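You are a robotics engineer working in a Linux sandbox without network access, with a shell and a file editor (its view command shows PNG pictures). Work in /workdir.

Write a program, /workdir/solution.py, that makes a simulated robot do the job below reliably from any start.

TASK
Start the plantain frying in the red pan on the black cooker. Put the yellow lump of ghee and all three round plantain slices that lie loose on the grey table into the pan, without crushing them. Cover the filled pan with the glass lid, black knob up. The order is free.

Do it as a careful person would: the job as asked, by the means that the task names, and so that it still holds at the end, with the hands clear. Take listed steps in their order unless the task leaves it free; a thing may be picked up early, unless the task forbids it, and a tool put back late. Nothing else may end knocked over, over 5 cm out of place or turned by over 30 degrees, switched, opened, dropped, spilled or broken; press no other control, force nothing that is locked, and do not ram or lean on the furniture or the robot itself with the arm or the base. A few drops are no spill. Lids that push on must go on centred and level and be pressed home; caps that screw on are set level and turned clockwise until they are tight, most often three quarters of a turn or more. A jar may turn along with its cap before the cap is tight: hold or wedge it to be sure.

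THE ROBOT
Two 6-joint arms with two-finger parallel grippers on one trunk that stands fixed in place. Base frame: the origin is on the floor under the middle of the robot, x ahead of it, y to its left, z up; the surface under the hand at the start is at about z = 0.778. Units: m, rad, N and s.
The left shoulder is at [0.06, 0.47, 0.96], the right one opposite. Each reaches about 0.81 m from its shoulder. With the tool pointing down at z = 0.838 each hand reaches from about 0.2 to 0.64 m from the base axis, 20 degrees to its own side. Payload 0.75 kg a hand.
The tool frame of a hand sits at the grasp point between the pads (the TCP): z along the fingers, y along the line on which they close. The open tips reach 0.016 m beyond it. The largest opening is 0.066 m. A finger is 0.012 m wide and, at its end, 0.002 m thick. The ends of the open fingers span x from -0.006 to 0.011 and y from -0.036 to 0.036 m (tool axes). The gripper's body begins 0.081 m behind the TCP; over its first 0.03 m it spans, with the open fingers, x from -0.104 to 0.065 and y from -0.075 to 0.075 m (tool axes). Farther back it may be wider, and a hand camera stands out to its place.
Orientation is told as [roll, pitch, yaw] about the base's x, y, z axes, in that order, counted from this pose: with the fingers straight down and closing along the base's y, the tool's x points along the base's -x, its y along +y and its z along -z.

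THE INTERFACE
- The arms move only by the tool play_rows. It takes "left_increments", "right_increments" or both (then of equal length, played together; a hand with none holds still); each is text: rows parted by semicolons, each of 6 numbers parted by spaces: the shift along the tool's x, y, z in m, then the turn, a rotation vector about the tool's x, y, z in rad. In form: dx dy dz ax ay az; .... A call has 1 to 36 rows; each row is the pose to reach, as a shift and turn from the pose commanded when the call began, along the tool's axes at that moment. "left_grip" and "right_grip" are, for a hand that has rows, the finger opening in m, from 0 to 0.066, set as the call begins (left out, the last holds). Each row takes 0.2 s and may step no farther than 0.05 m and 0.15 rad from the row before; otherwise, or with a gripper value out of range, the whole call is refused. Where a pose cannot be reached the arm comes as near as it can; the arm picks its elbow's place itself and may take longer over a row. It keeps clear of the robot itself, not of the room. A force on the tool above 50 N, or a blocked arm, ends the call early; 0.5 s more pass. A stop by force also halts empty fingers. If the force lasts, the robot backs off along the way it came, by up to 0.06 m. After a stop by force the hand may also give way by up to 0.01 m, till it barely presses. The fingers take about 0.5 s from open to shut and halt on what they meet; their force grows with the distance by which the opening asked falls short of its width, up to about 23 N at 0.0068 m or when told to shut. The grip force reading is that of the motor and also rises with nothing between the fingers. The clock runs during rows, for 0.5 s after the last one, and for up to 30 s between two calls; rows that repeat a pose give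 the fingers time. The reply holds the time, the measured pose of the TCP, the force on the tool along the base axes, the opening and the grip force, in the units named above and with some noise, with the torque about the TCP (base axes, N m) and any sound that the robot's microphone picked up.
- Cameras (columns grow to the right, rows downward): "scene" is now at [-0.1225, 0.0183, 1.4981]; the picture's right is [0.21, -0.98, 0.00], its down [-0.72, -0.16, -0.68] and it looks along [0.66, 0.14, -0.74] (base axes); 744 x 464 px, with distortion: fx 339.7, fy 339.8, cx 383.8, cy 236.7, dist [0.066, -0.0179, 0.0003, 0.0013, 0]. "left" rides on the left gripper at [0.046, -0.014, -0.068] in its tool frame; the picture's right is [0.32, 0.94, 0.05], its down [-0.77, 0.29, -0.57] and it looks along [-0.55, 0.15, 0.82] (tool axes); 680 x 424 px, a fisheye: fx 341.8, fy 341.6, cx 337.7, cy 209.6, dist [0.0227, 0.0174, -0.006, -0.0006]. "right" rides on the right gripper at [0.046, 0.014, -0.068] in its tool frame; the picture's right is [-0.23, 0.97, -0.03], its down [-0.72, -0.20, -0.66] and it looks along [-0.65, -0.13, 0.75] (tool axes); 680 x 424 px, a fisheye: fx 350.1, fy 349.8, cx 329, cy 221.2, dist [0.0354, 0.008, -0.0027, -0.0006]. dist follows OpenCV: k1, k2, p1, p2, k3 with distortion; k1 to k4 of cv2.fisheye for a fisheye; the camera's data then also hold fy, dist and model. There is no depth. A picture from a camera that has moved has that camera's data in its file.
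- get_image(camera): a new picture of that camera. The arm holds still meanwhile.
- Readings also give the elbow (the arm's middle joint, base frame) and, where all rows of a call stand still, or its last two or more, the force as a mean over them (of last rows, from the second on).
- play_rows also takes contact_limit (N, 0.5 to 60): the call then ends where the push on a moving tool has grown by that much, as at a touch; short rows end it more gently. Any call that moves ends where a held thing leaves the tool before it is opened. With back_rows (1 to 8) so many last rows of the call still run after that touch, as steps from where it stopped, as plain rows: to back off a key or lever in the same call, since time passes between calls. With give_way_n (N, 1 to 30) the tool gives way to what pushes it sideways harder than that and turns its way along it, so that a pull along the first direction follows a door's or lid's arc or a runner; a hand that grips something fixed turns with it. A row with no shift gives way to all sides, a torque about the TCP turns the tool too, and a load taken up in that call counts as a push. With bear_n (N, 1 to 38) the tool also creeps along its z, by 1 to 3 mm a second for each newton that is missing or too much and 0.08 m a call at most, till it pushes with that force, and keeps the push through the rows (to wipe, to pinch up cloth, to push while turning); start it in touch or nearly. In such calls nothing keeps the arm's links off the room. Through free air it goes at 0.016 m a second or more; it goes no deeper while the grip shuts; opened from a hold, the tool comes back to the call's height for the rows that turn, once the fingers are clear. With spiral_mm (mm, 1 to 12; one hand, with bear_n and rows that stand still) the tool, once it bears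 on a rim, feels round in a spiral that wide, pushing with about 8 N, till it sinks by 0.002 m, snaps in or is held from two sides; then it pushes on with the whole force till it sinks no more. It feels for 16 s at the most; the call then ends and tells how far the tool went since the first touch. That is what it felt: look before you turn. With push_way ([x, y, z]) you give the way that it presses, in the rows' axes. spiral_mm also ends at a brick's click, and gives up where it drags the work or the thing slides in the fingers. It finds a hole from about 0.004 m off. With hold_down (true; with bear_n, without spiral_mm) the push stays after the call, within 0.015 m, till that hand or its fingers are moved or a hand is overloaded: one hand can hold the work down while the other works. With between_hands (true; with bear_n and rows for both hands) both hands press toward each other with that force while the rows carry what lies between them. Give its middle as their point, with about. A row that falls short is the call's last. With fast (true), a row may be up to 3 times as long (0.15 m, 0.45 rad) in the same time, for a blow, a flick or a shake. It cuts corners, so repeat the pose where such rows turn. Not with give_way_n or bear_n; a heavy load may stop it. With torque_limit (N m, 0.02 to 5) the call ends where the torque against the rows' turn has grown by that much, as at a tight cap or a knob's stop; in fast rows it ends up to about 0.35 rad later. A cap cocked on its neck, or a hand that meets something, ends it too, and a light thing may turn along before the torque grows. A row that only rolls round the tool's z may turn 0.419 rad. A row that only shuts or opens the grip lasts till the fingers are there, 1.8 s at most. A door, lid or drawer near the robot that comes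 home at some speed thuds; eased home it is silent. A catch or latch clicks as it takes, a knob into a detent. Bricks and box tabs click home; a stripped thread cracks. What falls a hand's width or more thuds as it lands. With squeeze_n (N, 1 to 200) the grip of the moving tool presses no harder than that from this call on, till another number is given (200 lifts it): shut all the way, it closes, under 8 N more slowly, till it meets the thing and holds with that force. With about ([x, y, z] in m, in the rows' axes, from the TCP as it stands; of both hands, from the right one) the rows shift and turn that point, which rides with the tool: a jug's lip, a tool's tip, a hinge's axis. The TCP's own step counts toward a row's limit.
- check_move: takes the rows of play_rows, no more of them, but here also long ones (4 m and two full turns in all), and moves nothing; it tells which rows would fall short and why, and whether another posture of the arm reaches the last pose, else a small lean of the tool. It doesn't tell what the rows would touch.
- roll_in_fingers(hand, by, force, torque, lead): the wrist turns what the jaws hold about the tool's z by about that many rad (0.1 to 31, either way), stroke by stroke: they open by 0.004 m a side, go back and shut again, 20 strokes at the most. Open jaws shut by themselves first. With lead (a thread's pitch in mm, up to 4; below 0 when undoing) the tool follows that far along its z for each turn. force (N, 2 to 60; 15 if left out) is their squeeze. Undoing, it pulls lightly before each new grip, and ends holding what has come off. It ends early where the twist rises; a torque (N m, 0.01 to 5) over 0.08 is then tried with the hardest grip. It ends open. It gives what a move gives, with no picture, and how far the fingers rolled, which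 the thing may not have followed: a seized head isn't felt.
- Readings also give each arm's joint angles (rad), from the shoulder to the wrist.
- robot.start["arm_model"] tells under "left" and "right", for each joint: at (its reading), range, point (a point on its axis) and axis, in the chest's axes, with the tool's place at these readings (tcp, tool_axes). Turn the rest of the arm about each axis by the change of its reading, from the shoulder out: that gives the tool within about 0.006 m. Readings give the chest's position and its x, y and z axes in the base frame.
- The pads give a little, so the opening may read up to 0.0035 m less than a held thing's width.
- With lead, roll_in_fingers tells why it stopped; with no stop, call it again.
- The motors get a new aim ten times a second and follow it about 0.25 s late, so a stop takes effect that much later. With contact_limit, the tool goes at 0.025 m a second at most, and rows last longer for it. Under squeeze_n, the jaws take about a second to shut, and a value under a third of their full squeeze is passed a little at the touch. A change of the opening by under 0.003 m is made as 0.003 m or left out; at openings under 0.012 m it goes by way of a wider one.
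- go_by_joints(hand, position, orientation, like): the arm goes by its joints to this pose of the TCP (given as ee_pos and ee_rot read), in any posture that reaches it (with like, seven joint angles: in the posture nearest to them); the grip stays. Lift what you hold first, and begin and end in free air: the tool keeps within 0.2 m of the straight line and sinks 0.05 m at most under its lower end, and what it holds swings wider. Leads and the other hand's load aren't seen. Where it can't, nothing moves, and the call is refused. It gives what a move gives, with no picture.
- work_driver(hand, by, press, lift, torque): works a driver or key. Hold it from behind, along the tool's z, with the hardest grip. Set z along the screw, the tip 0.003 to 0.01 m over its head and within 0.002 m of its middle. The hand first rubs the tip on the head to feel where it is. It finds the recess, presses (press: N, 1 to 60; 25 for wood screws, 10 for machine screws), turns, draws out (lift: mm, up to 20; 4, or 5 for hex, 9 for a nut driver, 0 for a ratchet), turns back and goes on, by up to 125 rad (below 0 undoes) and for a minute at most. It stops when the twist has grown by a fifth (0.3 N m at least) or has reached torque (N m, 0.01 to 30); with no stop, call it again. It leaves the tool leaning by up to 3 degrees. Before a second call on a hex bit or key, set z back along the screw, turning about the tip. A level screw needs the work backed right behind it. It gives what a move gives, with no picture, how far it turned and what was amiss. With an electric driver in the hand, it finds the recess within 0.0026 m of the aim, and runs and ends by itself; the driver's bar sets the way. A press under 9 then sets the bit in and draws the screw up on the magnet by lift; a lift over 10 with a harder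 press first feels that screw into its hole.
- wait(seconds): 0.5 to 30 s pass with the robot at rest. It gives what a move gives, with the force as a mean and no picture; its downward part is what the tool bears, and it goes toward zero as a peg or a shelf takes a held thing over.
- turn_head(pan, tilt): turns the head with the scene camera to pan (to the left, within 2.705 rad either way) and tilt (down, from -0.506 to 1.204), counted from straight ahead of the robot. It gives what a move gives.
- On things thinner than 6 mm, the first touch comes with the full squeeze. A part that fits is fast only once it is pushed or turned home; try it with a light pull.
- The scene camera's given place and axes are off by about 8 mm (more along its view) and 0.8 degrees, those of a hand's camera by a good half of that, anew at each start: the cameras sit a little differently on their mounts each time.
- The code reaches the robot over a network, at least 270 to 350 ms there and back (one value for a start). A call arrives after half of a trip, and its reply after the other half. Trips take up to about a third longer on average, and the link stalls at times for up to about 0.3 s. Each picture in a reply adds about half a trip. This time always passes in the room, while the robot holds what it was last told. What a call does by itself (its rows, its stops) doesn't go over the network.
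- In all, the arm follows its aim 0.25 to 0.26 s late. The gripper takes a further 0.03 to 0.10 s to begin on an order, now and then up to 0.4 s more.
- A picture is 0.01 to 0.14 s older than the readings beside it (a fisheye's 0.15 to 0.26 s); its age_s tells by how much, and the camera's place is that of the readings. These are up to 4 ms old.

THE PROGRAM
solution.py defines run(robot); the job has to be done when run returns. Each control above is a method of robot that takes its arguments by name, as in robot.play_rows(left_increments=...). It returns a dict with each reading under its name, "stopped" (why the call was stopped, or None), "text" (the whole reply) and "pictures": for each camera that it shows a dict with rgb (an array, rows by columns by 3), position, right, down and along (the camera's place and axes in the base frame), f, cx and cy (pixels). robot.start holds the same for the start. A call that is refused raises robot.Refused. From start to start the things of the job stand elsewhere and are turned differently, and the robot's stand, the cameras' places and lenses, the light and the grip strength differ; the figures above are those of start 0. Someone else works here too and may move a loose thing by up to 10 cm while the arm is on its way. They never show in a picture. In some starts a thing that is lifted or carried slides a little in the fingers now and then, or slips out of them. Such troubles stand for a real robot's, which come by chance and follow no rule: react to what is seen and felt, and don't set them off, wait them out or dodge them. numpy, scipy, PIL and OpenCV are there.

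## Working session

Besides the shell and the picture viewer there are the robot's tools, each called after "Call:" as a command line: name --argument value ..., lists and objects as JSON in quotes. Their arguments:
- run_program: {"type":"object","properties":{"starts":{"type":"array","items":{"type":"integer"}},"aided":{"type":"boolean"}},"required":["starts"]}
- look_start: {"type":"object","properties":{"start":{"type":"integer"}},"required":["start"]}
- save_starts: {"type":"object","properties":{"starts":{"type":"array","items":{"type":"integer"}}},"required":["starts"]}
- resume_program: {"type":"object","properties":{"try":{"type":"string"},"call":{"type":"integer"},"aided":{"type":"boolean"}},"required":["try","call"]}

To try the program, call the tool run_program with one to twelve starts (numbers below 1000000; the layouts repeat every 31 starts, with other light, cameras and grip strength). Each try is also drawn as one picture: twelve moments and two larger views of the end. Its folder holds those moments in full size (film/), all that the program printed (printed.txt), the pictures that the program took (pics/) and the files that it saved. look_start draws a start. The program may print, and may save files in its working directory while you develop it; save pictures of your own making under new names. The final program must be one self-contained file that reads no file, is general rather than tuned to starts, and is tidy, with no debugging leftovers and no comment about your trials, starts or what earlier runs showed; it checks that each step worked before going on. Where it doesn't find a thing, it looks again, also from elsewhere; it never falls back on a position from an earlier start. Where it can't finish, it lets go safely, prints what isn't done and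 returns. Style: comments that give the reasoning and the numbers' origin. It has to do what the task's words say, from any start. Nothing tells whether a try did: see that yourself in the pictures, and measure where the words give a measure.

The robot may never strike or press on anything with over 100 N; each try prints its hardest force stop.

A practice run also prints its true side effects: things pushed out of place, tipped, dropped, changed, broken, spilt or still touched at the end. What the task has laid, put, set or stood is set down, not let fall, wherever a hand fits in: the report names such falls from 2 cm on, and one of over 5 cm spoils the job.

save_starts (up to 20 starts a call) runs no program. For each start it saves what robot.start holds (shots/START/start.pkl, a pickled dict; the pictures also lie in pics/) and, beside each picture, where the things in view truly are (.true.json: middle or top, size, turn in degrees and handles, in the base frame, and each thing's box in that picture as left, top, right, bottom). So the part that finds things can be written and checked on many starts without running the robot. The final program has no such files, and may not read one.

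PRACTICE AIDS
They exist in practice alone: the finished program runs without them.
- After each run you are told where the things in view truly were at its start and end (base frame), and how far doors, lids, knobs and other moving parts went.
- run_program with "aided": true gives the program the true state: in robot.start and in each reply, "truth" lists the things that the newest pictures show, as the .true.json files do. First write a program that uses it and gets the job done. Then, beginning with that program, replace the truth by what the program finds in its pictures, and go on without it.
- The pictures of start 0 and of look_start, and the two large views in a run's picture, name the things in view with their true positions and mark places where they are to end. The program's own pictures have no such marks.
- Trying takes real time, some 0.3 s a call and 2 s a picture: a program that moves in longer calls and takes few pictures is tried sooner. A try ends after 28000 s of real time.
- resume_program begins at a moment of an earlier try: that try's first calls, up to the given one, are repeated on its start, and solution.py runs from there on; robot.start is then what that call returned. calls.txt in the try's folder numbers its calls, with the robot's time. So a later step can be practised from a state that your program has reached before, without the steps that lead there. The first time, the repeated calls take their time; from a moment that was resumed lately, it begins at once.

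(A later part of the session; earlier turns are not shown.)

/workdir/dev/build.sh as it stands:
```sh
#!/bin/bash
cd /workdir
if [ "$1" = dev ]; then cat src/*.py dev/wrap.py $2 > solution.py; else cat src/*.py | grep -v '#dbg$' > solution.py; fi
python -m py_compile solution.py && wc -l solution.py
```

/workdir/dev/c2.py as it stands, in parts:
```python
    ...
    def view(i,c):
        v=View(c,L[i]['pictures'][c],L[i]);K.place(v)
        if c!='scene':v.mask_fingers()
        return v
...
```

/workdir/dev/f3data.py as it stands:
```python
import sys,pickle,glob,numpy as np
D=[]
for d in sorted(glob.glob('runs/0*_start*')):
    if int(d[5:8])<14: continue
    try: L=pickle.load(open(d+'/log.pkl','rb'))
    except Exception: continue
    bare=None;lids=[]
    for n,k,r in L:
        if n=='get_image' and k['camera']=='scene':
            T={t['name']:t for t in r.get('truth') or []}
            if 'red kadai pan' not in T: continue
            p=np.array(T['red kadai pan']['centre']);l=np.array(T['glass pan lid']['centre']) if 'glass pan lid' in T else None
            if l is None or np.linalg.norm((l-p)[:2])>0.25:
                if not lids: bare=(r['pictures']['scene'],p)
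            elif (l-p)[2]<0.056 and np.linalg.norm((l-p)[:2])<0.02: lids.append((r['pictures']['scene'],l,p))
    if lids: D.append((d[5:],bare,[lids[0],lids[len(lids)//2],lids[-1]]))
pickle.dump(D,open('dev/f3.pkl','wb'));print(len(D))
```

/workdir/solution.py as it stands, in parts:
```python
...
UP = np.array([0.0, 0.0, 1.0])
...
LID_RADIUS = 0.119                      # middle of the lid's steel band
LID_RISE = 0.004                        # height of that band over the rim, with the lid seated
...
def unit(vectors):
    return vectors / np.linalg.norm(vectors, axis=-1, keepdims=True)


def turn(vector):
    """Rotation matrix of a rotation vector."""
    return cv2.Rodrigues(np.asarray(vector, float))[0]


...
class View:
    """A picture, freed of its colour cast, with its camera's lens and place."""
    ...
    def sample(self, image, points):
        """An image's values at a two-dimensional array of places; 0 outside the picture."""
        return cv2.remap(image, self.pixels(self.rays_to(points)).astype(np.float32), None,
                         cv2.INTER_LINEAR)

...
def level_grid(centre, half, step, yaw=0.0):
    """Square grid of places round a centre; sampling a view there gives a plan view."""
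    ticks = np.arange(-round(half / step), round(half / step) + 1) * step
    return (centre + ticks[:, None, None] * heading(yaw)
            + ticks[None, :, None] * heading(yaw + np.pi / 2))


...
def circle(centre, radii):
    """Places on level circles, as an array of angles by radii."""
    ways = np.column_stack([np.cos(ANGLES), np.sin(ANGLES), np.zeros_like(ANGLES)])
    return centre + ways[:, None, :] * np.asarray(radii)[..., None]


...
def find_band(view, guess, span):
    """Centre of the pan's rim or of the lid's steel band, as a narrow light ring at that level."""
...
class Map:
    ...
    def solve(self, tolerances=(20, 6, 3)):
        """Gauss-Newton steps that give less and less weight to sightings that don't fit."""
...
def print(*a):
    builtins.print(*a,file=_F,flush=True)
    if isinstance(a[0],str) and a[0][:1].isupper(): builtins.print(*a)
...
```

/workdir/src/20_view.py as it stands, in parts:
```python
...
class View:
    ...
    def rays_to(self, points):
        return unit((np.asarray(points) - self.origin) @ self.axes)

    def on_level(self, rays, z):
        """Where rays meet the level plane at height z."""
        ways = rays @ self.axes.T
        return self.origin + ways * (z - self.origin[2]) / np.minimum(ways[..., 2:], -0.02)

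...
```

View /workdir/dev/m1.png

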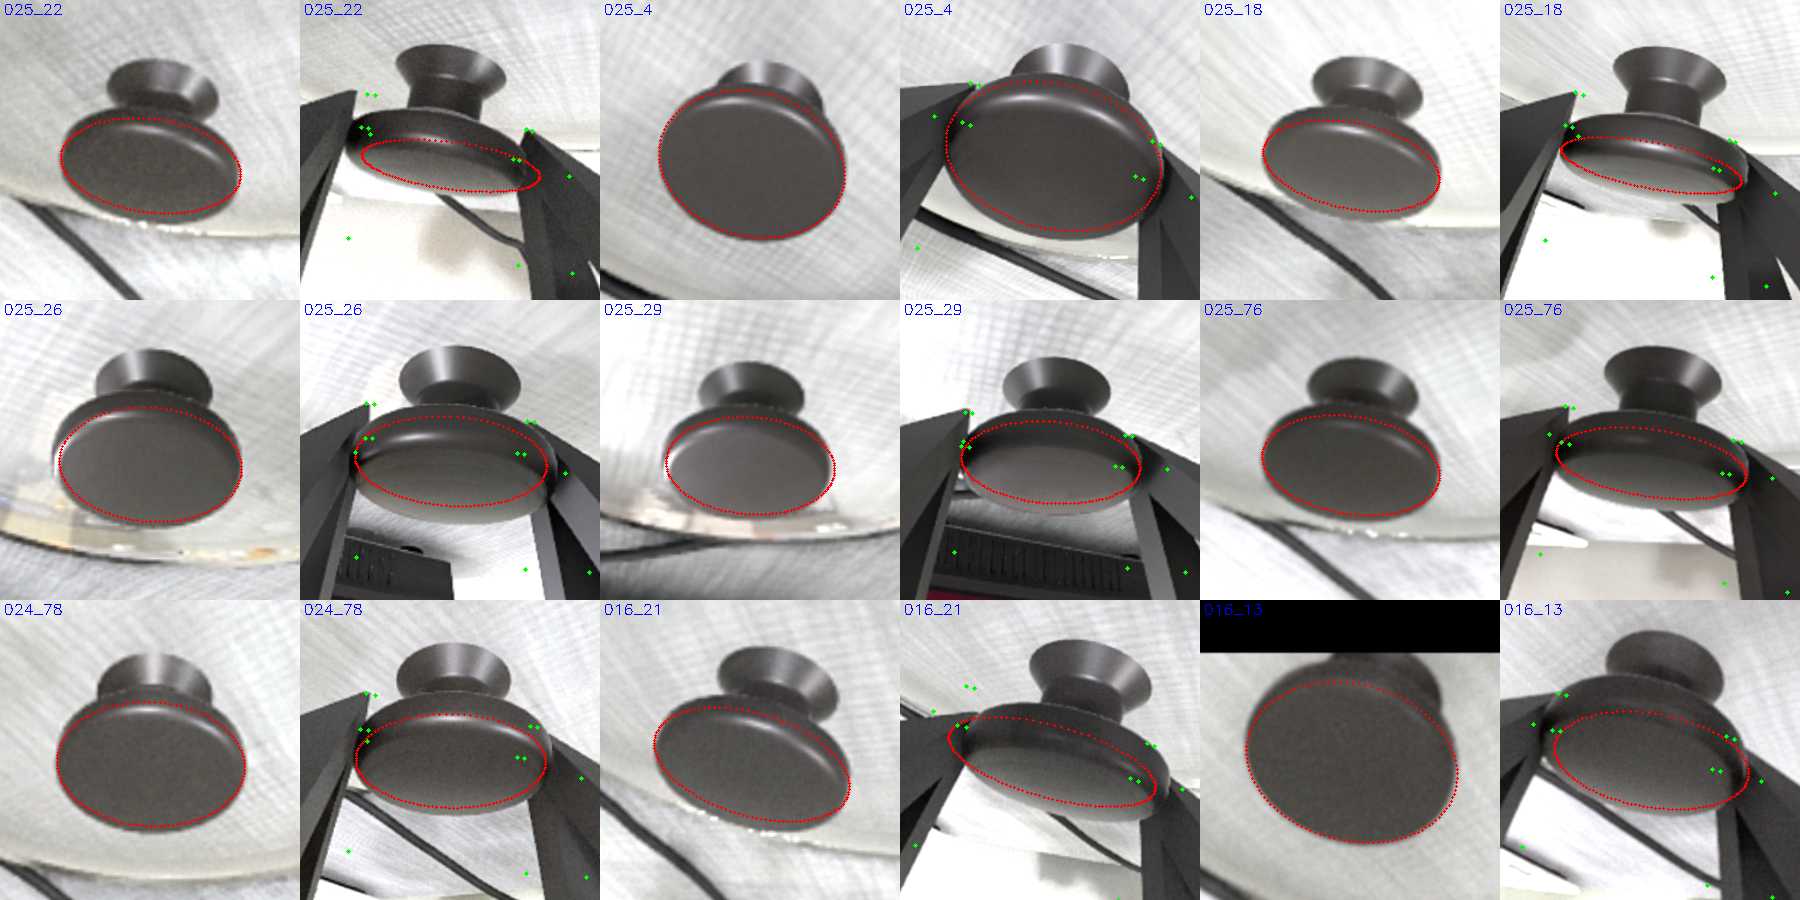

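```bash
cd /workdir; dev/build.sh; cat > dev/s1.py <<'EOF'
import sys,pickle,numpy as np
sys.path.insert(0,'/workdir')
from solution import *
np.set_printoptions(precision=1,suppress=True,linewidth=200)
O=pickle.load(open('/workdir/dev/s1.pkl','rb'))
def mk(v):
    w=View('scene',v['pic'],None);w.camera=v['camera'];w.origin,w.axes=v['origin'],v['axes'];w.free=v['free'].astype(np.float32);return w
def cross(views,points):
    A=[np.eye(3)-np.outer(s,s) for s in (unit(p-v.origin) for v,p in zip(views,points))]
    x=np.linalg.solve(sum(A),sum(a@p for a,p in zip(A,points)))
    return x,np.linalg.norm(A[0]@(x-points[0]))*2
E=[]
for name,S in O:
    tag,vs,pan,pose,l,p0=S[0];V=[mk(v) for v in vs]
    bias=[find_band(v,pan,.01)-pan for v in V];print(name,'bias',np.array(bias)[:,:2].ravel()*1e3)
    for tag,vs,_,pose,l,p in S[2:]:
        V=[mk(v) for v in vs];true=np.array(l['centre'])-p0['centre']-[0,0,.047]
        x=pan+(0.03 if tag in('hover','lifted') else .005)*UP
        for i in range(2): x,miss=cross(V,[find_band(v,x,.05 if i==0 else .01)-b for v,b in zip(V,bias)])
        e=x-pan-LID_RISE*UP-true;E.append(e)
        print('  %-7s'%tag,'true',true*1e3,'t',l['tilt'],'err',e*1e3,'miss %.1f'%(miss*1e3))
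E=np.array(E)*1e3;print(E.mean(0),E.std(0),abs(E-E.mean(0)).max(0))
EOF
python dev/s1.py
```

```text
1627 solution.py
024_start78 bias [0.3 0.  0.9 2.2]
  hover   true [-3. -2. 29.] t 2 err [-2.8  3.  -2.6] miss 1.0
  low     true [-3. -2. 12.] t 3 err [-3.3  3.2 -4.5] miss 0.9
  touch   true [-1. -4.  3.] t 2 err [-2.7  1.7 -3.4] miss 0.4
  lifted  true [-2. -4. 27.] t 2 err [-2.9  1.5 -2.3] miss 1.0
  touch2  true [ 8. -4.  0.] t 0 err [-1.9  1.8 -4.1] miss 0.1
  lifted  true [ 7. -3. 23.] t 1 err [-2.1  2.6 -3. ] miss 1.2
  touch2  true [-9. -8.  4.] t 2 err [-3.4  2.2 -2.2] miss 0.3
  end     true [-5. -7.  3.] t 3 err [-4.6  3.1 -3. ] miss 0.4
025_start18 bias [ 0.4 -0.2  1.3 -0.1]
  hover   true [-3.  2. 26.] t 3 err [-5.4  4.2 -3.1] miss 2.1
  low     true [-3. -1. 19.] t 3 err [-3.8  4.3 -6.3] miss 2.3
  touch   true [ 1.  0. -1.] t 0 err [-3.9  4.8 -3.4] miss 1.3
  lifted  true [-2.  0. 17.] t 2 err [-6.1  4.6 -3.1] miss 0.6
  touch2  true [9. 1. 5.] t 0 err [-4.7  5.1 -3.6] miss 1.1
  lifted  true [ 6.  1. 18.] t 2 err [-5.7  4.8 -2.6] miss 0.7
  touch2  true [-8. -5.  3.] t 2 err [-5.9  4.1 -3. ] miss 0.8
  end     true [-8. -5.  3.] t 2 err [-6.1  4.1 -3. ] miss 0.4
025_start26 bias [-0.2  0.2 -0.4  2.8]
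  hover   true [ 3.  5. 31.] t 4 err [ -1.8   3.8 -10.5] miss 1.7
  low     true [ 4.  2. 18.] t 4 err [-0.8  4.8 -9.7] miss 3.6
  touch   true [3. 0. 4.] t 2 err [-0.3  4.3 -4.6] miss 2.4
  lifted  true [ 3.  1. 30.] t 2 err [  0.2   3.2 -10.1] miss 3.8
  touch2  true [13.  1.  4.] t 3 err [ 1.2  4.  -5.7] miss 2.4
  lifted  true [13.  1. 32.] t 2 err [ -0.2   2.6 -11.5] miss 2.1
  touch2  true [-6. -6.  8.] t 2 err [-0.5  4.3 -3.2] miss 1.8
  end     true [-5. -5.  4.] t 2 err [-2.9  1.8 -2.4] miss 0.5
025_start29 bias [-0.1 -2.1 -0.2 -1. ]
  hover   true [ 1.  5. 40.] t 1 err [ 2.6 -2.7 -4.7] miss 4.9
  low     true [ 1.  1. 18.] t 2 err [ 3.1 -0.2 -2.1] miss 0.1
  touch   true [ 1. -1. -1.] t 0 err [ 3.7 -2.3 -1.8] miss 0.1
  lifted  true [ 1.  0. 25.] t 1 err [ 2.9 -1.1 -1.5] miss 0.6
  touch2  true [9. 3. 4.] t 1 err [ 3.9 -1.2 -1.5] miss 0.4
  lifted  true [ 9.  4. 34.] t 1 err [ 2.4 -1.8 -4.1] miss 4.3
  touch2  true [-7. -4.  5.] t 0 err [ 3.1 -2.  -2. ] miss 0.4
  end     true [-7. -4.  3.] t 2 err [ 2.9 -2.6 -2.8] miss 0.9
025_start4 bias [-0.1  0.3 -0.1  0.1]
  hover   true [-4.  1. 27.] t 1 err [-0.4  3.1  0.1] miss 0.7
  low     true [-4. -2. 16.] t 1 err [-0.5  3.5 -0.4] miss 1.1
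  touch   true [ 0. -3.  2.] t 1 err [-1.5  3.   0.9] miss 1.5
  lifted  true [ 1. -2. 28.] t 1 err [-1.   3.8 -0.3] miss 0.4
  touch2  true [ 6. -1.  5.] t 2 err [-1.4  4.9 -0.4] miss 1.3
  lifted  true [ 4.  0. 30.] t 4 err [-1.   1.1 -7.1] miss 2.0
  touch2  true [-10.  -5.   4.] t 1 err [-0.8  3.6  0.5] miss 0.3
  end     true [-7. -4.  3.] t 3 err [-0.6  4.4  0.9] miss 4.3
025_start76 bias [ 1.3  0.   1.9 -0.9]
  hover   true [-2.  1. 28.] t 2 err [ 4.1  1.  -3.4] miss 2.2
  low     true [-4.  0. 19.] t 2 err [ 4.1  0.1 -4.4] miss 2.2
  touch   true [-3. -1.  2.] t 1 err [ 4.8  0.5 -3. ] miss 2.9
  lifted  true [-2.  1. 20.] t 1 err [ 4.  -0.8 -3.9] miss 1.1
  touch2  true [7. 0. 3.] t 3 err [ 5.3 -0.4 -6.1] miss 0.1
  lifted  true [ 7.  1. 22.] t 3 err [ 3.5 -0.1 -8. ] miss 2.5
  touch2  true [-12.  -4.   4.] t 2 err [ 4.1 -0.7 -3.9] miss 1.0
  end     true [-10.  -3.   3.] t 3 err [ 3.  -1.  -1.5] miss 1.2
[-0.4  2.  -3.6] [3.3 2.4 2.8] [5.7 4.7 8. ]
```

```bash
cd /workdir; python - <<'EOF'
s=open('dev/s1.py').read()
s=s.replace("bias=[find_band(v,pan,.01)-pan for v in V];print(name,'bias',np.array(bias)[:,:2].ravel()*1e3)","rays=[v.rays_to(find_band(v,pan,.01)) for v in V];print(name)")
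s=s.replace("for tag,vs,_,pose,l,p in S[2:]:","for tag,vs,pan,pose,l,p in S[2:]:")
s=s.replace("        x=pan+(","        bias=[v.on_level(r,pan[2])-pan for v,r in zip(V,rays)]\n        x=pan+(")
open('dev/s1.py','w').write(s)
EOF
python dev/s1.py
```

```text
024_start78
  hover   true [-3. -2. 29.] t 2 err [-0.9  0.7  0. ] miss 1.2
  low     true [-3. -2. 12.] t 3 err [-1.1  0.8 -2.5] miss 1.4
  touch   true [-1. -4.  3.] t 2 err [-0.7 -0.7 -0.7] miss 0.5
  lifted  true [-2. -4. 27.] t 2 err [-0.9 -0.8  0.1] miss 1.2
  touch2  true [ 8. -4.  0.] t 0 err [ 0.1 -0.5 -1.5] miss 0.2
  lifted  true [ 7. -3. 23.] t 1 err [-0.1  0.7 -0.8] miss 0.8
  touch2  true [-9. -8.  4.] t 2 err [-1.4 -0.1  0.4] miss 0.4
  end     true [-5. -7.  3.] t 3 err [-2.7  0.9 -0.2] miss 0.4
025_start18
  hover   true [-3.  2. 26.] t 3 err [-0.7 -0.8 -0.9] miss 2.6
  low     true [-3. -1. 19.] t 3 err [ 0.8 -0.9 -4. ] miss 2.7
  touch   true [ 1.  0. -1.] t 0 err [ 0.6 -0.3 -1. ] miss 0.6
  lifted  true [-2.  0. 17.] t 2 err [-1.6 -0.5 -1. ] miss 1.3
  touch2  true [9. 1. 5.] t 0 err [-0.2 -0.1 -1.3] miss 0.3
  lifted  true [ 6.  1. 18.] t 2 err [-1.3 -0.4 -0.4] miss 1.5
  touch2  true [-8. -5.  3.] t 2 err [-1.5 -1.2 -0.8] miss 1.8
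  end     true [-8. -5.  3.] t 2 err [-1.8 -1.  -0.5] miss 1.4
025_start26
  hover   true [ 3.  5. 31.] t 4 err [ 1.  1. -8.] miss 1.9
  low     true [ 4.  2. 18.] t 4 err [ 1.9  1.9 -7.5] miss 3.9
  touch   true [3. 0. 4.] t 2 err [ 2.5  1.4 -2.2] miss 2.1
  lifted  true [ 3.  1. 30.] t 2 err [ 2.9  0.3 -7.7] miss 4.0
  touch2  true [13.  1.  4.] t 3 err [ 3.9  1.1 -3. ] miss 2.3
  lifted  true [13.  1. 32.] t 2 err [ 2.5 -0.3 -9.4] miss 2.3
  touch2  true [-6. -6.  8.] t 2 err [ 2.4  1.4 -0.9] miss 1.2
  end     true [-5. -5.  4.] t 2 err [-0.2 -0.9  0.1] miss 0.3
025_start29
  hover   true [ 1.  5. 40.] t 1 err [-0.  -0.7 -3.3] miss 4.7
  low     true [ 1.  1. 18.] t 2 err [ 0.4  1.9 -0.6] miss 0.4
  touch   true [ 1. -1. -1.] t 0 err [ 0.9 -0.4  0.1] miss 0.4
  lifted  true [ 1.  0. 25.] t 1 err [ 0.5  0.7 -0.7] miss 0.4
  touch2  true [9. 3. 4.] t 1 err [ 1.2  0.7 -0.1] miss 0.2
  lifted  true [ 9.  4. 34.] t 1 err [-0.4  0.3 -3. ] miss 3.0
  touch2  true [-7. -4.  5.] t 0 err [ 0.5  0.1 -0.3] miss 0.0
  end     true [-7. -4.  3.] t 2 err [ 0.2 -0.4 -1.2] miss 0.6
025_start4
  hover   true [-4.  1. 27.] t 1 err [ 0.7 -0.5  0. ] miss 0.7
  low     true [-4. -2. 16.] t 1 err [ 0.6 -0.1 -0.6] miss 1.1
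  touch   true [ 0. -3.  2.] t 1 err [-0.1 -0.9  0.1] miss 1.1
  lifted  true [ 1. -2. 28.] t 1 err [ 0.1  0.3 -0.5] miss 0.5
  touch2  true [ 6. -1.  5.] t 2 err [-0.4  1.4 -0.3] miss 1.4
  lifted  true [ 4.  0. 30.] t 4 err [ 0.2 -2.4 -7.1] miss 1.8
  touch2  true [-10.  -5.   4.] t 1 err [ 0.8  0.  -0.5] miss 0.1
  end     true [-7. -4.  3.] t 3 err [0.6 0.9 0.9] miss 4.5
025_start76
  hover   true [-2.  1. 28.] t 2 err [-1.4  1.4 -0.6] miss 1.1
  low     true [-4.  0. 19.] t 2 err [-1.2  0.9 -1.4] miss 1.9
  touch   true [-3. -1.  2.] t 1 err [-0.4  1.2  0.2] miss 2.7
  lifted  true [-2.  1. 20.] t 1 err [-1.   0.1 -0.7] miss 1.7
  touch2  true [7. 0. 3.] t 3 err [ 0.   0.2 -3.2] miss 0.4
  lifted  true [ 7.  1. 22.] t 3 err [-1.7  0.5 -5.1] miss 2.2
  touch2  true [-12.  -4.   4.] t 2 err [-1.2 -0.  -0.7] miss 0.9
  end     true [-10.  -3.   3.] t 3 err [-2.2 -0.3  1.7] miss 1.1
[ 0.   0.1 -1.7] [1.4 0.9 2.5] [3.9 2.5 7.7]
```

```bash
cd /workdir; cat > dev/s2.py <<'EOF'
import sys,pickle,numpy as np,time
sys.path.insert(0,'/workdir')
from solution import *
from scipy.optimize import minimize
np.set_printoptions(precision=1,suppress=True,linewidth=200)
O=pickle.load(open('/workdir/dev/s1.pkl','rb'))
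SIG,CLIP=float(sys.argv[1]),float(sys.argv[2]);VERB=len(sys.argv)>3
def mk(v):
    w=View('scene',v['pic'],None);w.camera=v['camera'];w.origin,w.axes=v['origin'],v['axes'];w.free=v['free'].astype(np.float32);return w
def cross(views,points):
    A=[np.eye(3)-np.outer(s,s) for s in (unit(p-v.origin) for v,p in zip(views,points))]
    return np.linalg.solve(sum(A),sum(a@p for a,p in zip(A,points)))
def fit(views,centre):
    images=[]
    for v in views:
        s=v.lens[0,0]/np.linalg.norm(centre-v.origin)
        disc=cv2.getStructuringElement(cv2.MORPH_ELLIPSE,(int(.023*s)|1,)*2)
        n=cv2.morphologyEx(v.rgb[...,2].copy(),cv2.MORPH_TOPHAT,disc)
        images.append(cv2.GaussianBlur(np.minimum(n,CLIP),(0,0),SIG*s))
    def cost(p):
        ring=centre+p[:3]+circle(np.zeros(3),[LID_RADIUS+p[3]])@turn([*p[4:]/LID_RADIUS,0]).T
        return -sum(v.sample(i,ring).mean() for v,i in zip(views,images))
    r=minimize(cost,np.zeros(6),method='Nelder-Mead',options=dict(initial_simplex=.004*np.eye(7,6),xatol=1e-4,fatol=1e-5))
    return centre+r.x[:3],r.x[3],np.degrees(r.x[4:]/LID_RADIUS),-r.fun
E=[];T=[]
for name,S in O:
    tag,vs0,pan,pose,l,p0=S[0];V=[mk(dict(v,pic=v0['pic'])) for v,v0 in zip(S[2][1],vs0)];pan=S[2][2]
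    c0,r0,t0,s0=fit(V,cross(V,[find_band(v,pan,.01) for v in V]))
    if VERB: print(name,(c0-pan)*1e3,'r %.1f'%(r0*1e3),t0,'s %.2f'%s0)
    for tag,vs,pan,pose,l,p in S[2:]:
        V=[mk(v) for v in vs];true=np.array(l['centre'])-p0['centre']-[0,0,.047]
        x=pan+(0.03 if tag in('hover','lifted') else .005)*UP
        x=cross(V,[find_band(v,x,.05) for v in V]);c,r,t,s=fit(V,x)
        mid=c+turn(np.radians([*t,0]))@[0,0,.02]-[0,0,.02]
        e=mid-c0-LID_RISE*UP-true;E.append(e);T.append(np.linalg.norm(t)-l['tilt'])
        if VERB: print('  %-7s'%tag,'true',true*1e3,'t',l['tilt'],'err',e*1e3,'r %.1f'%(r*1e3),t,'s %.2f'%s)
E=np.array(E)*1e3;print(E.mean(0),E.std(0),abs(E-E.mean(0)).max(0),np.mean(T),np.std(T))
EOF
python dev/s2.py .003 .6 v; for a in ".003 .3" ".002 .3" ".004 .3" ".003 .2"; do python dev/s2.py $a; done
```

```text
024_start78 [0.2 0.3 1.3] r 2.4 [ 0.2 -0.9] s 0.60
  hover   true [-3. -2. 29.] t 2 err [-0.6  1.2 -1.1] r 1.2 [-0.3  0.2] s 0.67
  low     true [-3. -2. 12.] t 3 err [-0.8  0.4 -1.6] r 1.2 [1.4 0.8] s 0.70
  touch   true [-1. -4.  3.] t 2 err [-0.1  0.5 -1.9] r 1.3 [-1.3  0. ] s 0.66
  lifted  true [-2. -4. 27.] t 2 err [-0.5 -0.2 -0.8] r 1.1 [-0.7 -0. ] s 0.67
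  touch2  true [ 8. -4.  0.] t 0 err [-0.2  0.2 -2.1] r 1.1 [-0.6 -1.2] s 0.67
  lifted  true [ 7. -3. 23.] t 1 err [-0.3  0.6 -1.3] r 1.0 [ 0.1 -0.5] s 0.66
  touch2  true [-9. -8.  4.] t 2 err [-0.3  0.8 -0.5] r 0.8 [-1.1  0.8] s 0.67
  end     true [-5. -7.  3.] t 3 err [-0.2  0.7 -1.7] r 1.1 [-0.4  2.7] s 0.75
025_start18 [1.5 0.4 0.1] r 0.9 [ 1.  -0.9] s 0.48
  hover   true [-3.  2. 26.] t 3 err [ 0.  -0.8 -2.6] r -1.3 [0.4 1.4] s 0.60
  low     true [-3. -1. 19.] t 3 err [-0.2 -0.8 -2.5] r -1.0 [0.3 1.3] s 0.61
  touch   true [ 1.  0. -1.] t 0 err [-0.1 -0.8 -1.2] r -0.8 [-0.1 -1.1] s 0.60
  lifted  true [-2.  0. 17.] t 2 err [-1.  -0.7 -2. ] r -0.9 [-0.1  0.5] s 0.61
  touch2  true [9. 1. 5.] t 0 err [-0.9 -0.6 -1.3] r -1.0 [ 0.5 -1.1] s 0.59
  lifted  true [ 6.  1. 18.] t 2 err [-0.7 -0.1 -7.9] r -2.1 [0.2 4.5] s 0.65
  touch2  true [-8. -5.  3.] t 2 err [ 0.2 -0.3 -2.4] r -0.7 [-1.   1.3] s 0.66
  end     true [-8. -5.  3.] t 2 err [ 0.4 -0.3 -2. ] r -0.8 [-1.1  1.6] s 0.70
025_start26 [-1.3  0.3  2.6] r 2.1 [0.3 0.1] s 0.52
  hover   true [ 3.  5. 31.] t 4 err [  2.4   1.2 -10.8] r -0.1 [-0.6  0.9] s 0.62
  low     true [ 4.  2. 18.] t 4 err [  1.3   0.3 -11.3] r -0.8 [-1.8  3.1] s 0.63
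  touch   true [3. 0. 4.] t 2 err [ 1.5  0.3 -2.1] r 0.8 [ 1.3 -1.2] s 0.58
  lifted  true [ 3.  1. 30.] t 2 err [  2.6   0.5 -10.1] r -0.2 [-2.   0.1] s 0.62
  touch2  true [13.  1.  4.] t 3 err [ 3.2  1.8 -3.4] r 1.0 [-0.9 -2.1] s 0.61
  lifted  true [13.  1. 32.] t 2 err [  2.5   0.7 -10.8] r -0.6 [-3.  -0.8] s 0.62
  touch2  true [-6. -6.  8.] t 2 err [ 1.2  0.5 -0.5] r 0.6 [ 0.9 -1.1] s 0.58
  end     true [-5. -5.  4.] t 2 err [ 1.2  0.1 -1.2] r 0.4 [-1.2  1. ] s 0.57
025_start29 [-1.3 -0.3  1.9] r 1.3 [0.  0.7] s 0.53
  hover   true [ 1.  5. 40.] t 1 err [ 1.7  0.  -9.6] r -1.1 [-1.8  3.5] s 0.54
  low     true [ 1.  1. 18.] t 2 err [ 1.5  0.6 -3.2] r -0.6 [ 0.8 -0.3] s 0.57
  touch   true [ 1. -1. -1.] t 0 err [ 1.8 -0.1 -2.5] r -0.5 [-0.9 -0.3] s 0.62
  lifted  true [ 1.  0. 25.] t 1 err [ 1.6 -0.  -3.6] r -0.4 [ 0.2 -0.3] s 0.55
  touch2  true [9. 3. 4.] t 1 err [ 1.7  0.3 -2.5] r -0.7 [-0.6 -0.8] s 0.61
  lifted  true [ 9.  4. 34.] t 1 err [ 1.3  0.7 -9.6] r -1.1 [-1.1  3.4] s 0.57
  touch2  true [-7. -4.  5.] t 0 err [ 1.   0.1 -2.1] r -0.4 [-0.5 -0.2] s 0.63
  end     true [-7. -4.  3.] t 2 err [ 1.5  0.2 -1.6] r -0.5 [-0.8  2. ] s 0.66
025_start4 [0.3 0.4 0.1] r 1.6 [0.8 0.3] s 0.54
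  hover   true [-4.  1. 27.] t 1 err [ 1.1 -1.6 -7.7] r -1.3 [-3.3  3.3] s 0.54
  low     true [-4. -2. 16.] t 1 err [ 1.1 -0.  -1.7] r -0.3 [-0.1  0.5] s 0.54
  touch   true [ 0. -3.  2.] t 1 err [ 0.5 -0.2 -0.9] r -0.1 [-0.8  0.5] s 0.60
  lifted  true [ 1. -2. 28.] t 1 err [ 0.3 -0.2 -2.2] r -0.5 [-0.2 -0.5] s 0.51
  touch2  true [ 6. -1.  5.] t 2 err [-0.1 -0.1 -0.7] r -0.1 [2.2 0.5] s 0.56
  lifted  true [ 4.  0. 30.] t 4 err [  0.7  -3.  -12.3] r -4.1 [-3.7  4.2] s 0.55
  touch2  true [-10.  -5.   4.] t 1 err [ 0.6 -0.3  0.2] r -0.0 [0.6 0.4] s 0.60
  end     true [-7. -4.  3.] t 3 err [ 1.2 -0.1 -0.2] r -0.2 [0.9 2.7] s 0.63
025_start76 [ 2.1  0.2 -0.8] r 0.9 [ 0.5 -0.6] s 0.51
  hover   true [-2.  1. 28.] t 2 err [-1.3 -0.1 -8.1] r -2.0 [-1.8  3.7] s 0.70
  low     true [-4.  0. 19.] t 2 err [ 0.1  0.6 -6.4] r -0.9 [-2.   3.2] s 0.59
  touch   true [-3. -1.  2.] t 1 err [ 0.3  1.1 -0.6] r -0.4 [-0.4  0.7] s 0.59
  lifted  true [-2.  1. 20.] t 1 err [-0.   0.5 -7.1] r -0.6 [-3.   3.3] s 0.65
  touch2  true [7. 0. 3.] t 3 err [ 1.3  1.3 -5.4] r -0.4 [-1.6  1.1] s 0.60
  lifted  true [ 7.  1. 22.] t 3 err [-1.1  0.1 -8.4] r -2.2 [-2.5  1.1] s 0.72
  touch2  true [-12.  -4.   4.] t 2 err [-0.5 -0.1 -1.5] r -0.4 [-0.3  0.4] s 0.64
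  end     true [-10.  -3.   3.] t 3 err [ 0.1  0.3 -1. ] r -0.4 [-0.8  2.8] s 0.69
[ 0.6  0.1 -3.8] [1.1 0.8 3.6] [2.6 3.1 8.5] 0.0847026377458087 1.4111381195382657
[ 0.9  0.3 -3.8] [1.  0.7 3.5] [2.4 2.8 8.4] 0.1537728108377516 1.3411452980860596
[ 0.5  0.4 -2.7] [1.2 0.7 3.3] [3.  2.4 8.1] -0.2610692893255284 1.1189480208568214
[ 1.1  0.2 -5.1] [1.1 0.8 3.8] [2.7 3.1 8. ] 0.48033098777095456 1.5580054948127364
[ 1.1  0.4 -3.7] [1.  0.7 3.6] [2.3 2.7 8.8] 0.08121783094397554 1.1874919824615342
```

```bash
cd /workdir; cat dev/ff.py; python dev/f3data.py; cat > dev/s3.py <<'EOF'
import sys,pickle,numpy as np
sys.path.insert(0,'/workdir')
from solution import *
np.set_printoptions(precision=0,suppress=True,linewidth=200)
D=pickle.load(open('/workdir/dev/f3.pkl','rb'))
def find_wall(view,rim):
    grid=level_grid(rim,.26,.002)
    red,green,blue=cv2.split(view.sample(view.rgb,grid))
    return grid[(red>1.8*np.maximum(green,blue))&(red>.25)].mean(axis=0),((red>1.8*np.maximum(green,blue))&(red>.25)).sum()
E=[]
for name,(pic,p),lids in D:
    v=View('scene',pic,None);rim=p+[0,0,0.019];w0,n0=find_wall(v,rim);o=[]
    for pic,l,pp in lids:
        w,n=find_wall(View('scene',pic,None),rim);e=(w-w0-(pp-p))[:2]*1e3;E.append(e);o+=[(pp-p)[:2]*1e3,e,n,'|']
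    print(name,n0,*o)
E=np.array(E);print(E.mean(0),E.std(0),abs(E).max(0))
EOF
python dev/s3.py
```

```text
import sys,pickle,numpy as np
R=[]
for d in sys.argv[1:]:
    L=pickle.load(open(d+'/log.pkl','rb'));o=[]
    for h in ('left','right'):
        rows=[(np.linalg.norm(r[h+'_force']),r[h+'_joint angles'][3],r[h+'_joint angles'][5],r[h+'_grasp_force']>15) for n,k,r in L if n=='play_rows' and h+'_increments' in k]
        R+=rows
        if rows: o.append('%s %.0f@%.2f%s'%(h[0],*max(rows)[:2],'L'*max(rows)[3]))
    print(d[5:].replace('start',''),*o,end=' | ')
R=np.array(R);print()
for lid in (0,1):
  for a in np.arange(0.2,1.6,0.15):
    s=R[(R[:,1]>=a)&(R[:,1]<a+.15)&(R[:,3]==lid)]
    if len(s): print('lid' if lid else 'free','%.2f'%a,len(s),np.percentile(s[:,0],[50,90,100]).round(),end='; ')
  print()
39
014_start0 1103 [ 1. -2.] [-2.  1.] 998 | [ 0. -1.] [-1. -6.] 1014 | [ 0. -1.] [-1. -9.] 974 |
014_start1 1041 [0. 0.] [-2.  1.] 1005 | [0. 0.] [-1. -0.] 1010 | [0. 0.] [-1. -0.] 1010 |
014_start14 1345 [0. 0.] [-6. 10.] 1214 | [0. 4.] [-1.  3.] 1317 | [10. 14.] [-2. -7.] 1401 |
014_start16 989 [0. 0.] [-1. -4.] 964 | [0. 0.] [-4.  2.] 844 | [0. 0.] [-4. -2.] 803 |
014_start2 1150 [0. 0.] [-1.  1.] 1078 | [0. 0.] [-1. -4.] 1078 | [0. 0.] [-0. -6.] 966 |
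014_start5 1226 [0. 0.] [-2. -0.] 1175 | [0. 0.] [-2. -2.] 1127 | [0. 0.] [-2. -2.] 1123 |
014_start6 1196 [0. 0.] [-3. -9.] 931 | [0. 0.] [-2. -9.] 946 | [0. 0.] [-2. -9.] 957 |
015_start1 1018 [ 1. -2.] [-8. 11.] 910 | [ 2. -1.] [-5.  8.] 906 | [ 2. -2.] [-4.  5.] 794 |
015_start14 1360 [1. 0.] [-5.  1.] 1252 | [-3.  2.] [-4.  8.] 1246 | [-4.  4.] [-3.  6.] 1252 |
015_start16 994 [0. 0.] [-2. -8.] 921 | [0. 0.] [-1. -2.] 979 | [0. 0.] [-4.  1.] 874 |
015_start21 1361 [6. 5.] [-2. -8.] 1373 | [ 7. -3.] [-4. -8.] 1275 | [ 8. -1.] [-3. -3.] 1359 |
015_start23 1067 [0. 0.] [-2. -1.] 1001 | [0. 0.] [-2. -1.] 1019 | [0. 0.] [-2. -1.] 1019 |
015_start3 759 [0. 0.] [-1. -7.] 718 | [ 0. -1.] [-0. -1.] 737 | [ 0. -1.] [ -3. -11.] 576 |
015_start6 1209 [1. 0.] [-2. -3.] 1081 | [ 2. -1.] [-2.  3.] 1131 | [ 2. -1.] [-2.  2.] 1135 |
015_start8 751 [0. 0.] [-3. -9.] 687 | [ 0. -1.] [-1. -4.] 695 | [0. 0.] [ -4. -16.] 582 |
016_start13 1013 [0. 0.] [ 0. -4.] 816 | [0. 0.] [-1.  0.] 959 | [0. 0.] [-1. -0.] 958 |
016_start14 1331 [0. 0.] [-2. -1.] 1298 | [0. 0.] [-3.  1.] 1154 | [0. 0.] [-3.  1.] 1173 |
016_start21 1381 [0. 0.] [-3. -1.] 1295 | [ 1. -1.] [-3. -2.] 1292 | [ 1. -1.] [-3. -3.] 1277 |
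016_start28 1379 [0. 0.] [ 0. -0.] 1388 | [ 0. -2.] [-1.  1.] 1346 | [ 0. -2.] [-0.  1.] 1346 |
016_start3 779 [0. 0.] [-0.  2.] 774 | [0. 0.] [-2. -1.] 744 | [0. 0.] [-2.  1.] 744 |
016_start4 1039 [0. 0.] [-1. -0.] 1001 | [0. 0.] [-1. -0.] 996 | [0. 0.] [-1. -0.] 1017 |
017_start10 975 [0. 0.] [-2. -2.] 887 | [0. 0.] [-2. -4.] 885 | [0. 0.] [-1. -4.] 876 |
017_start11 1204 [0. 0.] [-3. -0.] 1085 | [0. 0.] [-2. -1.] 1103 | [0. 0.] [-4. -0.] 1090 |
017_start12 1158 [0. 0.] [-1.  0.] 1099 | [0. 0.] [-2. -0.] 1100 | [0. 0.] [-1. -0.] 1116 |
017_start17 1315 [0. 0.] [-0. -3.] 1272 | [0. 0.] [-0. -3.] 1264 | [0. 0.] [-0. -3.] 1267 |
017_start34 799 [ 1. -2.] [-2. -8.] 780 | [ 2. -1.] [-4. -9.] 725 | [ 2. -1.] [-2. -7.] 766 |
017_start47 912 [0. 0.] [-2.  1.] 861 | [0. 0.] [-2.  1.] 855 | [0. 0.] [-3.  2.] 855 |
017_start54 1195 [0. 0.] [-1.  2.] 1126 | [0. 0.] [-0. -2.] 1107 | [0. 0.] [-0. -1.] 1119 |
017_start59 1408 [0. 0.] [-1.  1.] 1388 | [0. 0.] [-1.  2.] 1369 | [0. 0.] [-1. -2.] 1310 |
017_start9 1269 [0. 0.] [ 1. -8.] 1033 | [0. 0.] [-0. -7.] 1104 | [0. 0.] [-1. -7.] 1143 |
021_start76 1524 [0. 0.] [-1.  0.] 1499 | [-4. -2.] [-2.  1.] 1440 | [-21. -12.] [-6. 11.] 1169 |
022_start24 999 [0. 0.] [-4. -4.] 881 | [0. 0.] [-1. -1.] 978 | [ 1. -1.] [-4. -2.] 925 |
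023_start78 1022 [1. 0.] [-3. -0.] 967 | [ 0. -1.] [-10.  -1.] 536 | [ 0. -1.] [-13.   3.] 450 |
024_start78 1062 [ 1. -1.] [-5.  3.] 992 | [ 3. -6.] [-13.   4.] 525 | [ 3. -6.] [-9.  2.] 744 |
025_start18 1722 [0. 0.] [-1. -2.] 1651 | [-1.  0.] [-2. -2.] 1523 | [-1.  0.] [-2. -2.] 1531 |
025_start26 1045 [1. 0.] [-3.  2.] 1025 | [ 1. -2.] [ 5. -0.] 865 | [ 1. -1.] [3. 0.] 913 |
025_start29 758 [0. 0.] [-4.  0.] 648 | [ 1. -1.] [-3.  4.] 392 | [ 1. -1.] [-3.  5.] 421 |
025_start4 998 [ 1. -1.] [-1.  4.] 954 | [ 2. -3.] [  9. -20.] 576 | [ 2. -3.] [ 1. -5.] 801 |
025_start76 1531 [0. 0.] [-2. -0.] 1497 | [-1.  0.] [-6.  8.] 1087 | [-1.  0.] [-5.  5.] 1254 |
[-2. -1.] [3. 5.] [13. 20.]
```

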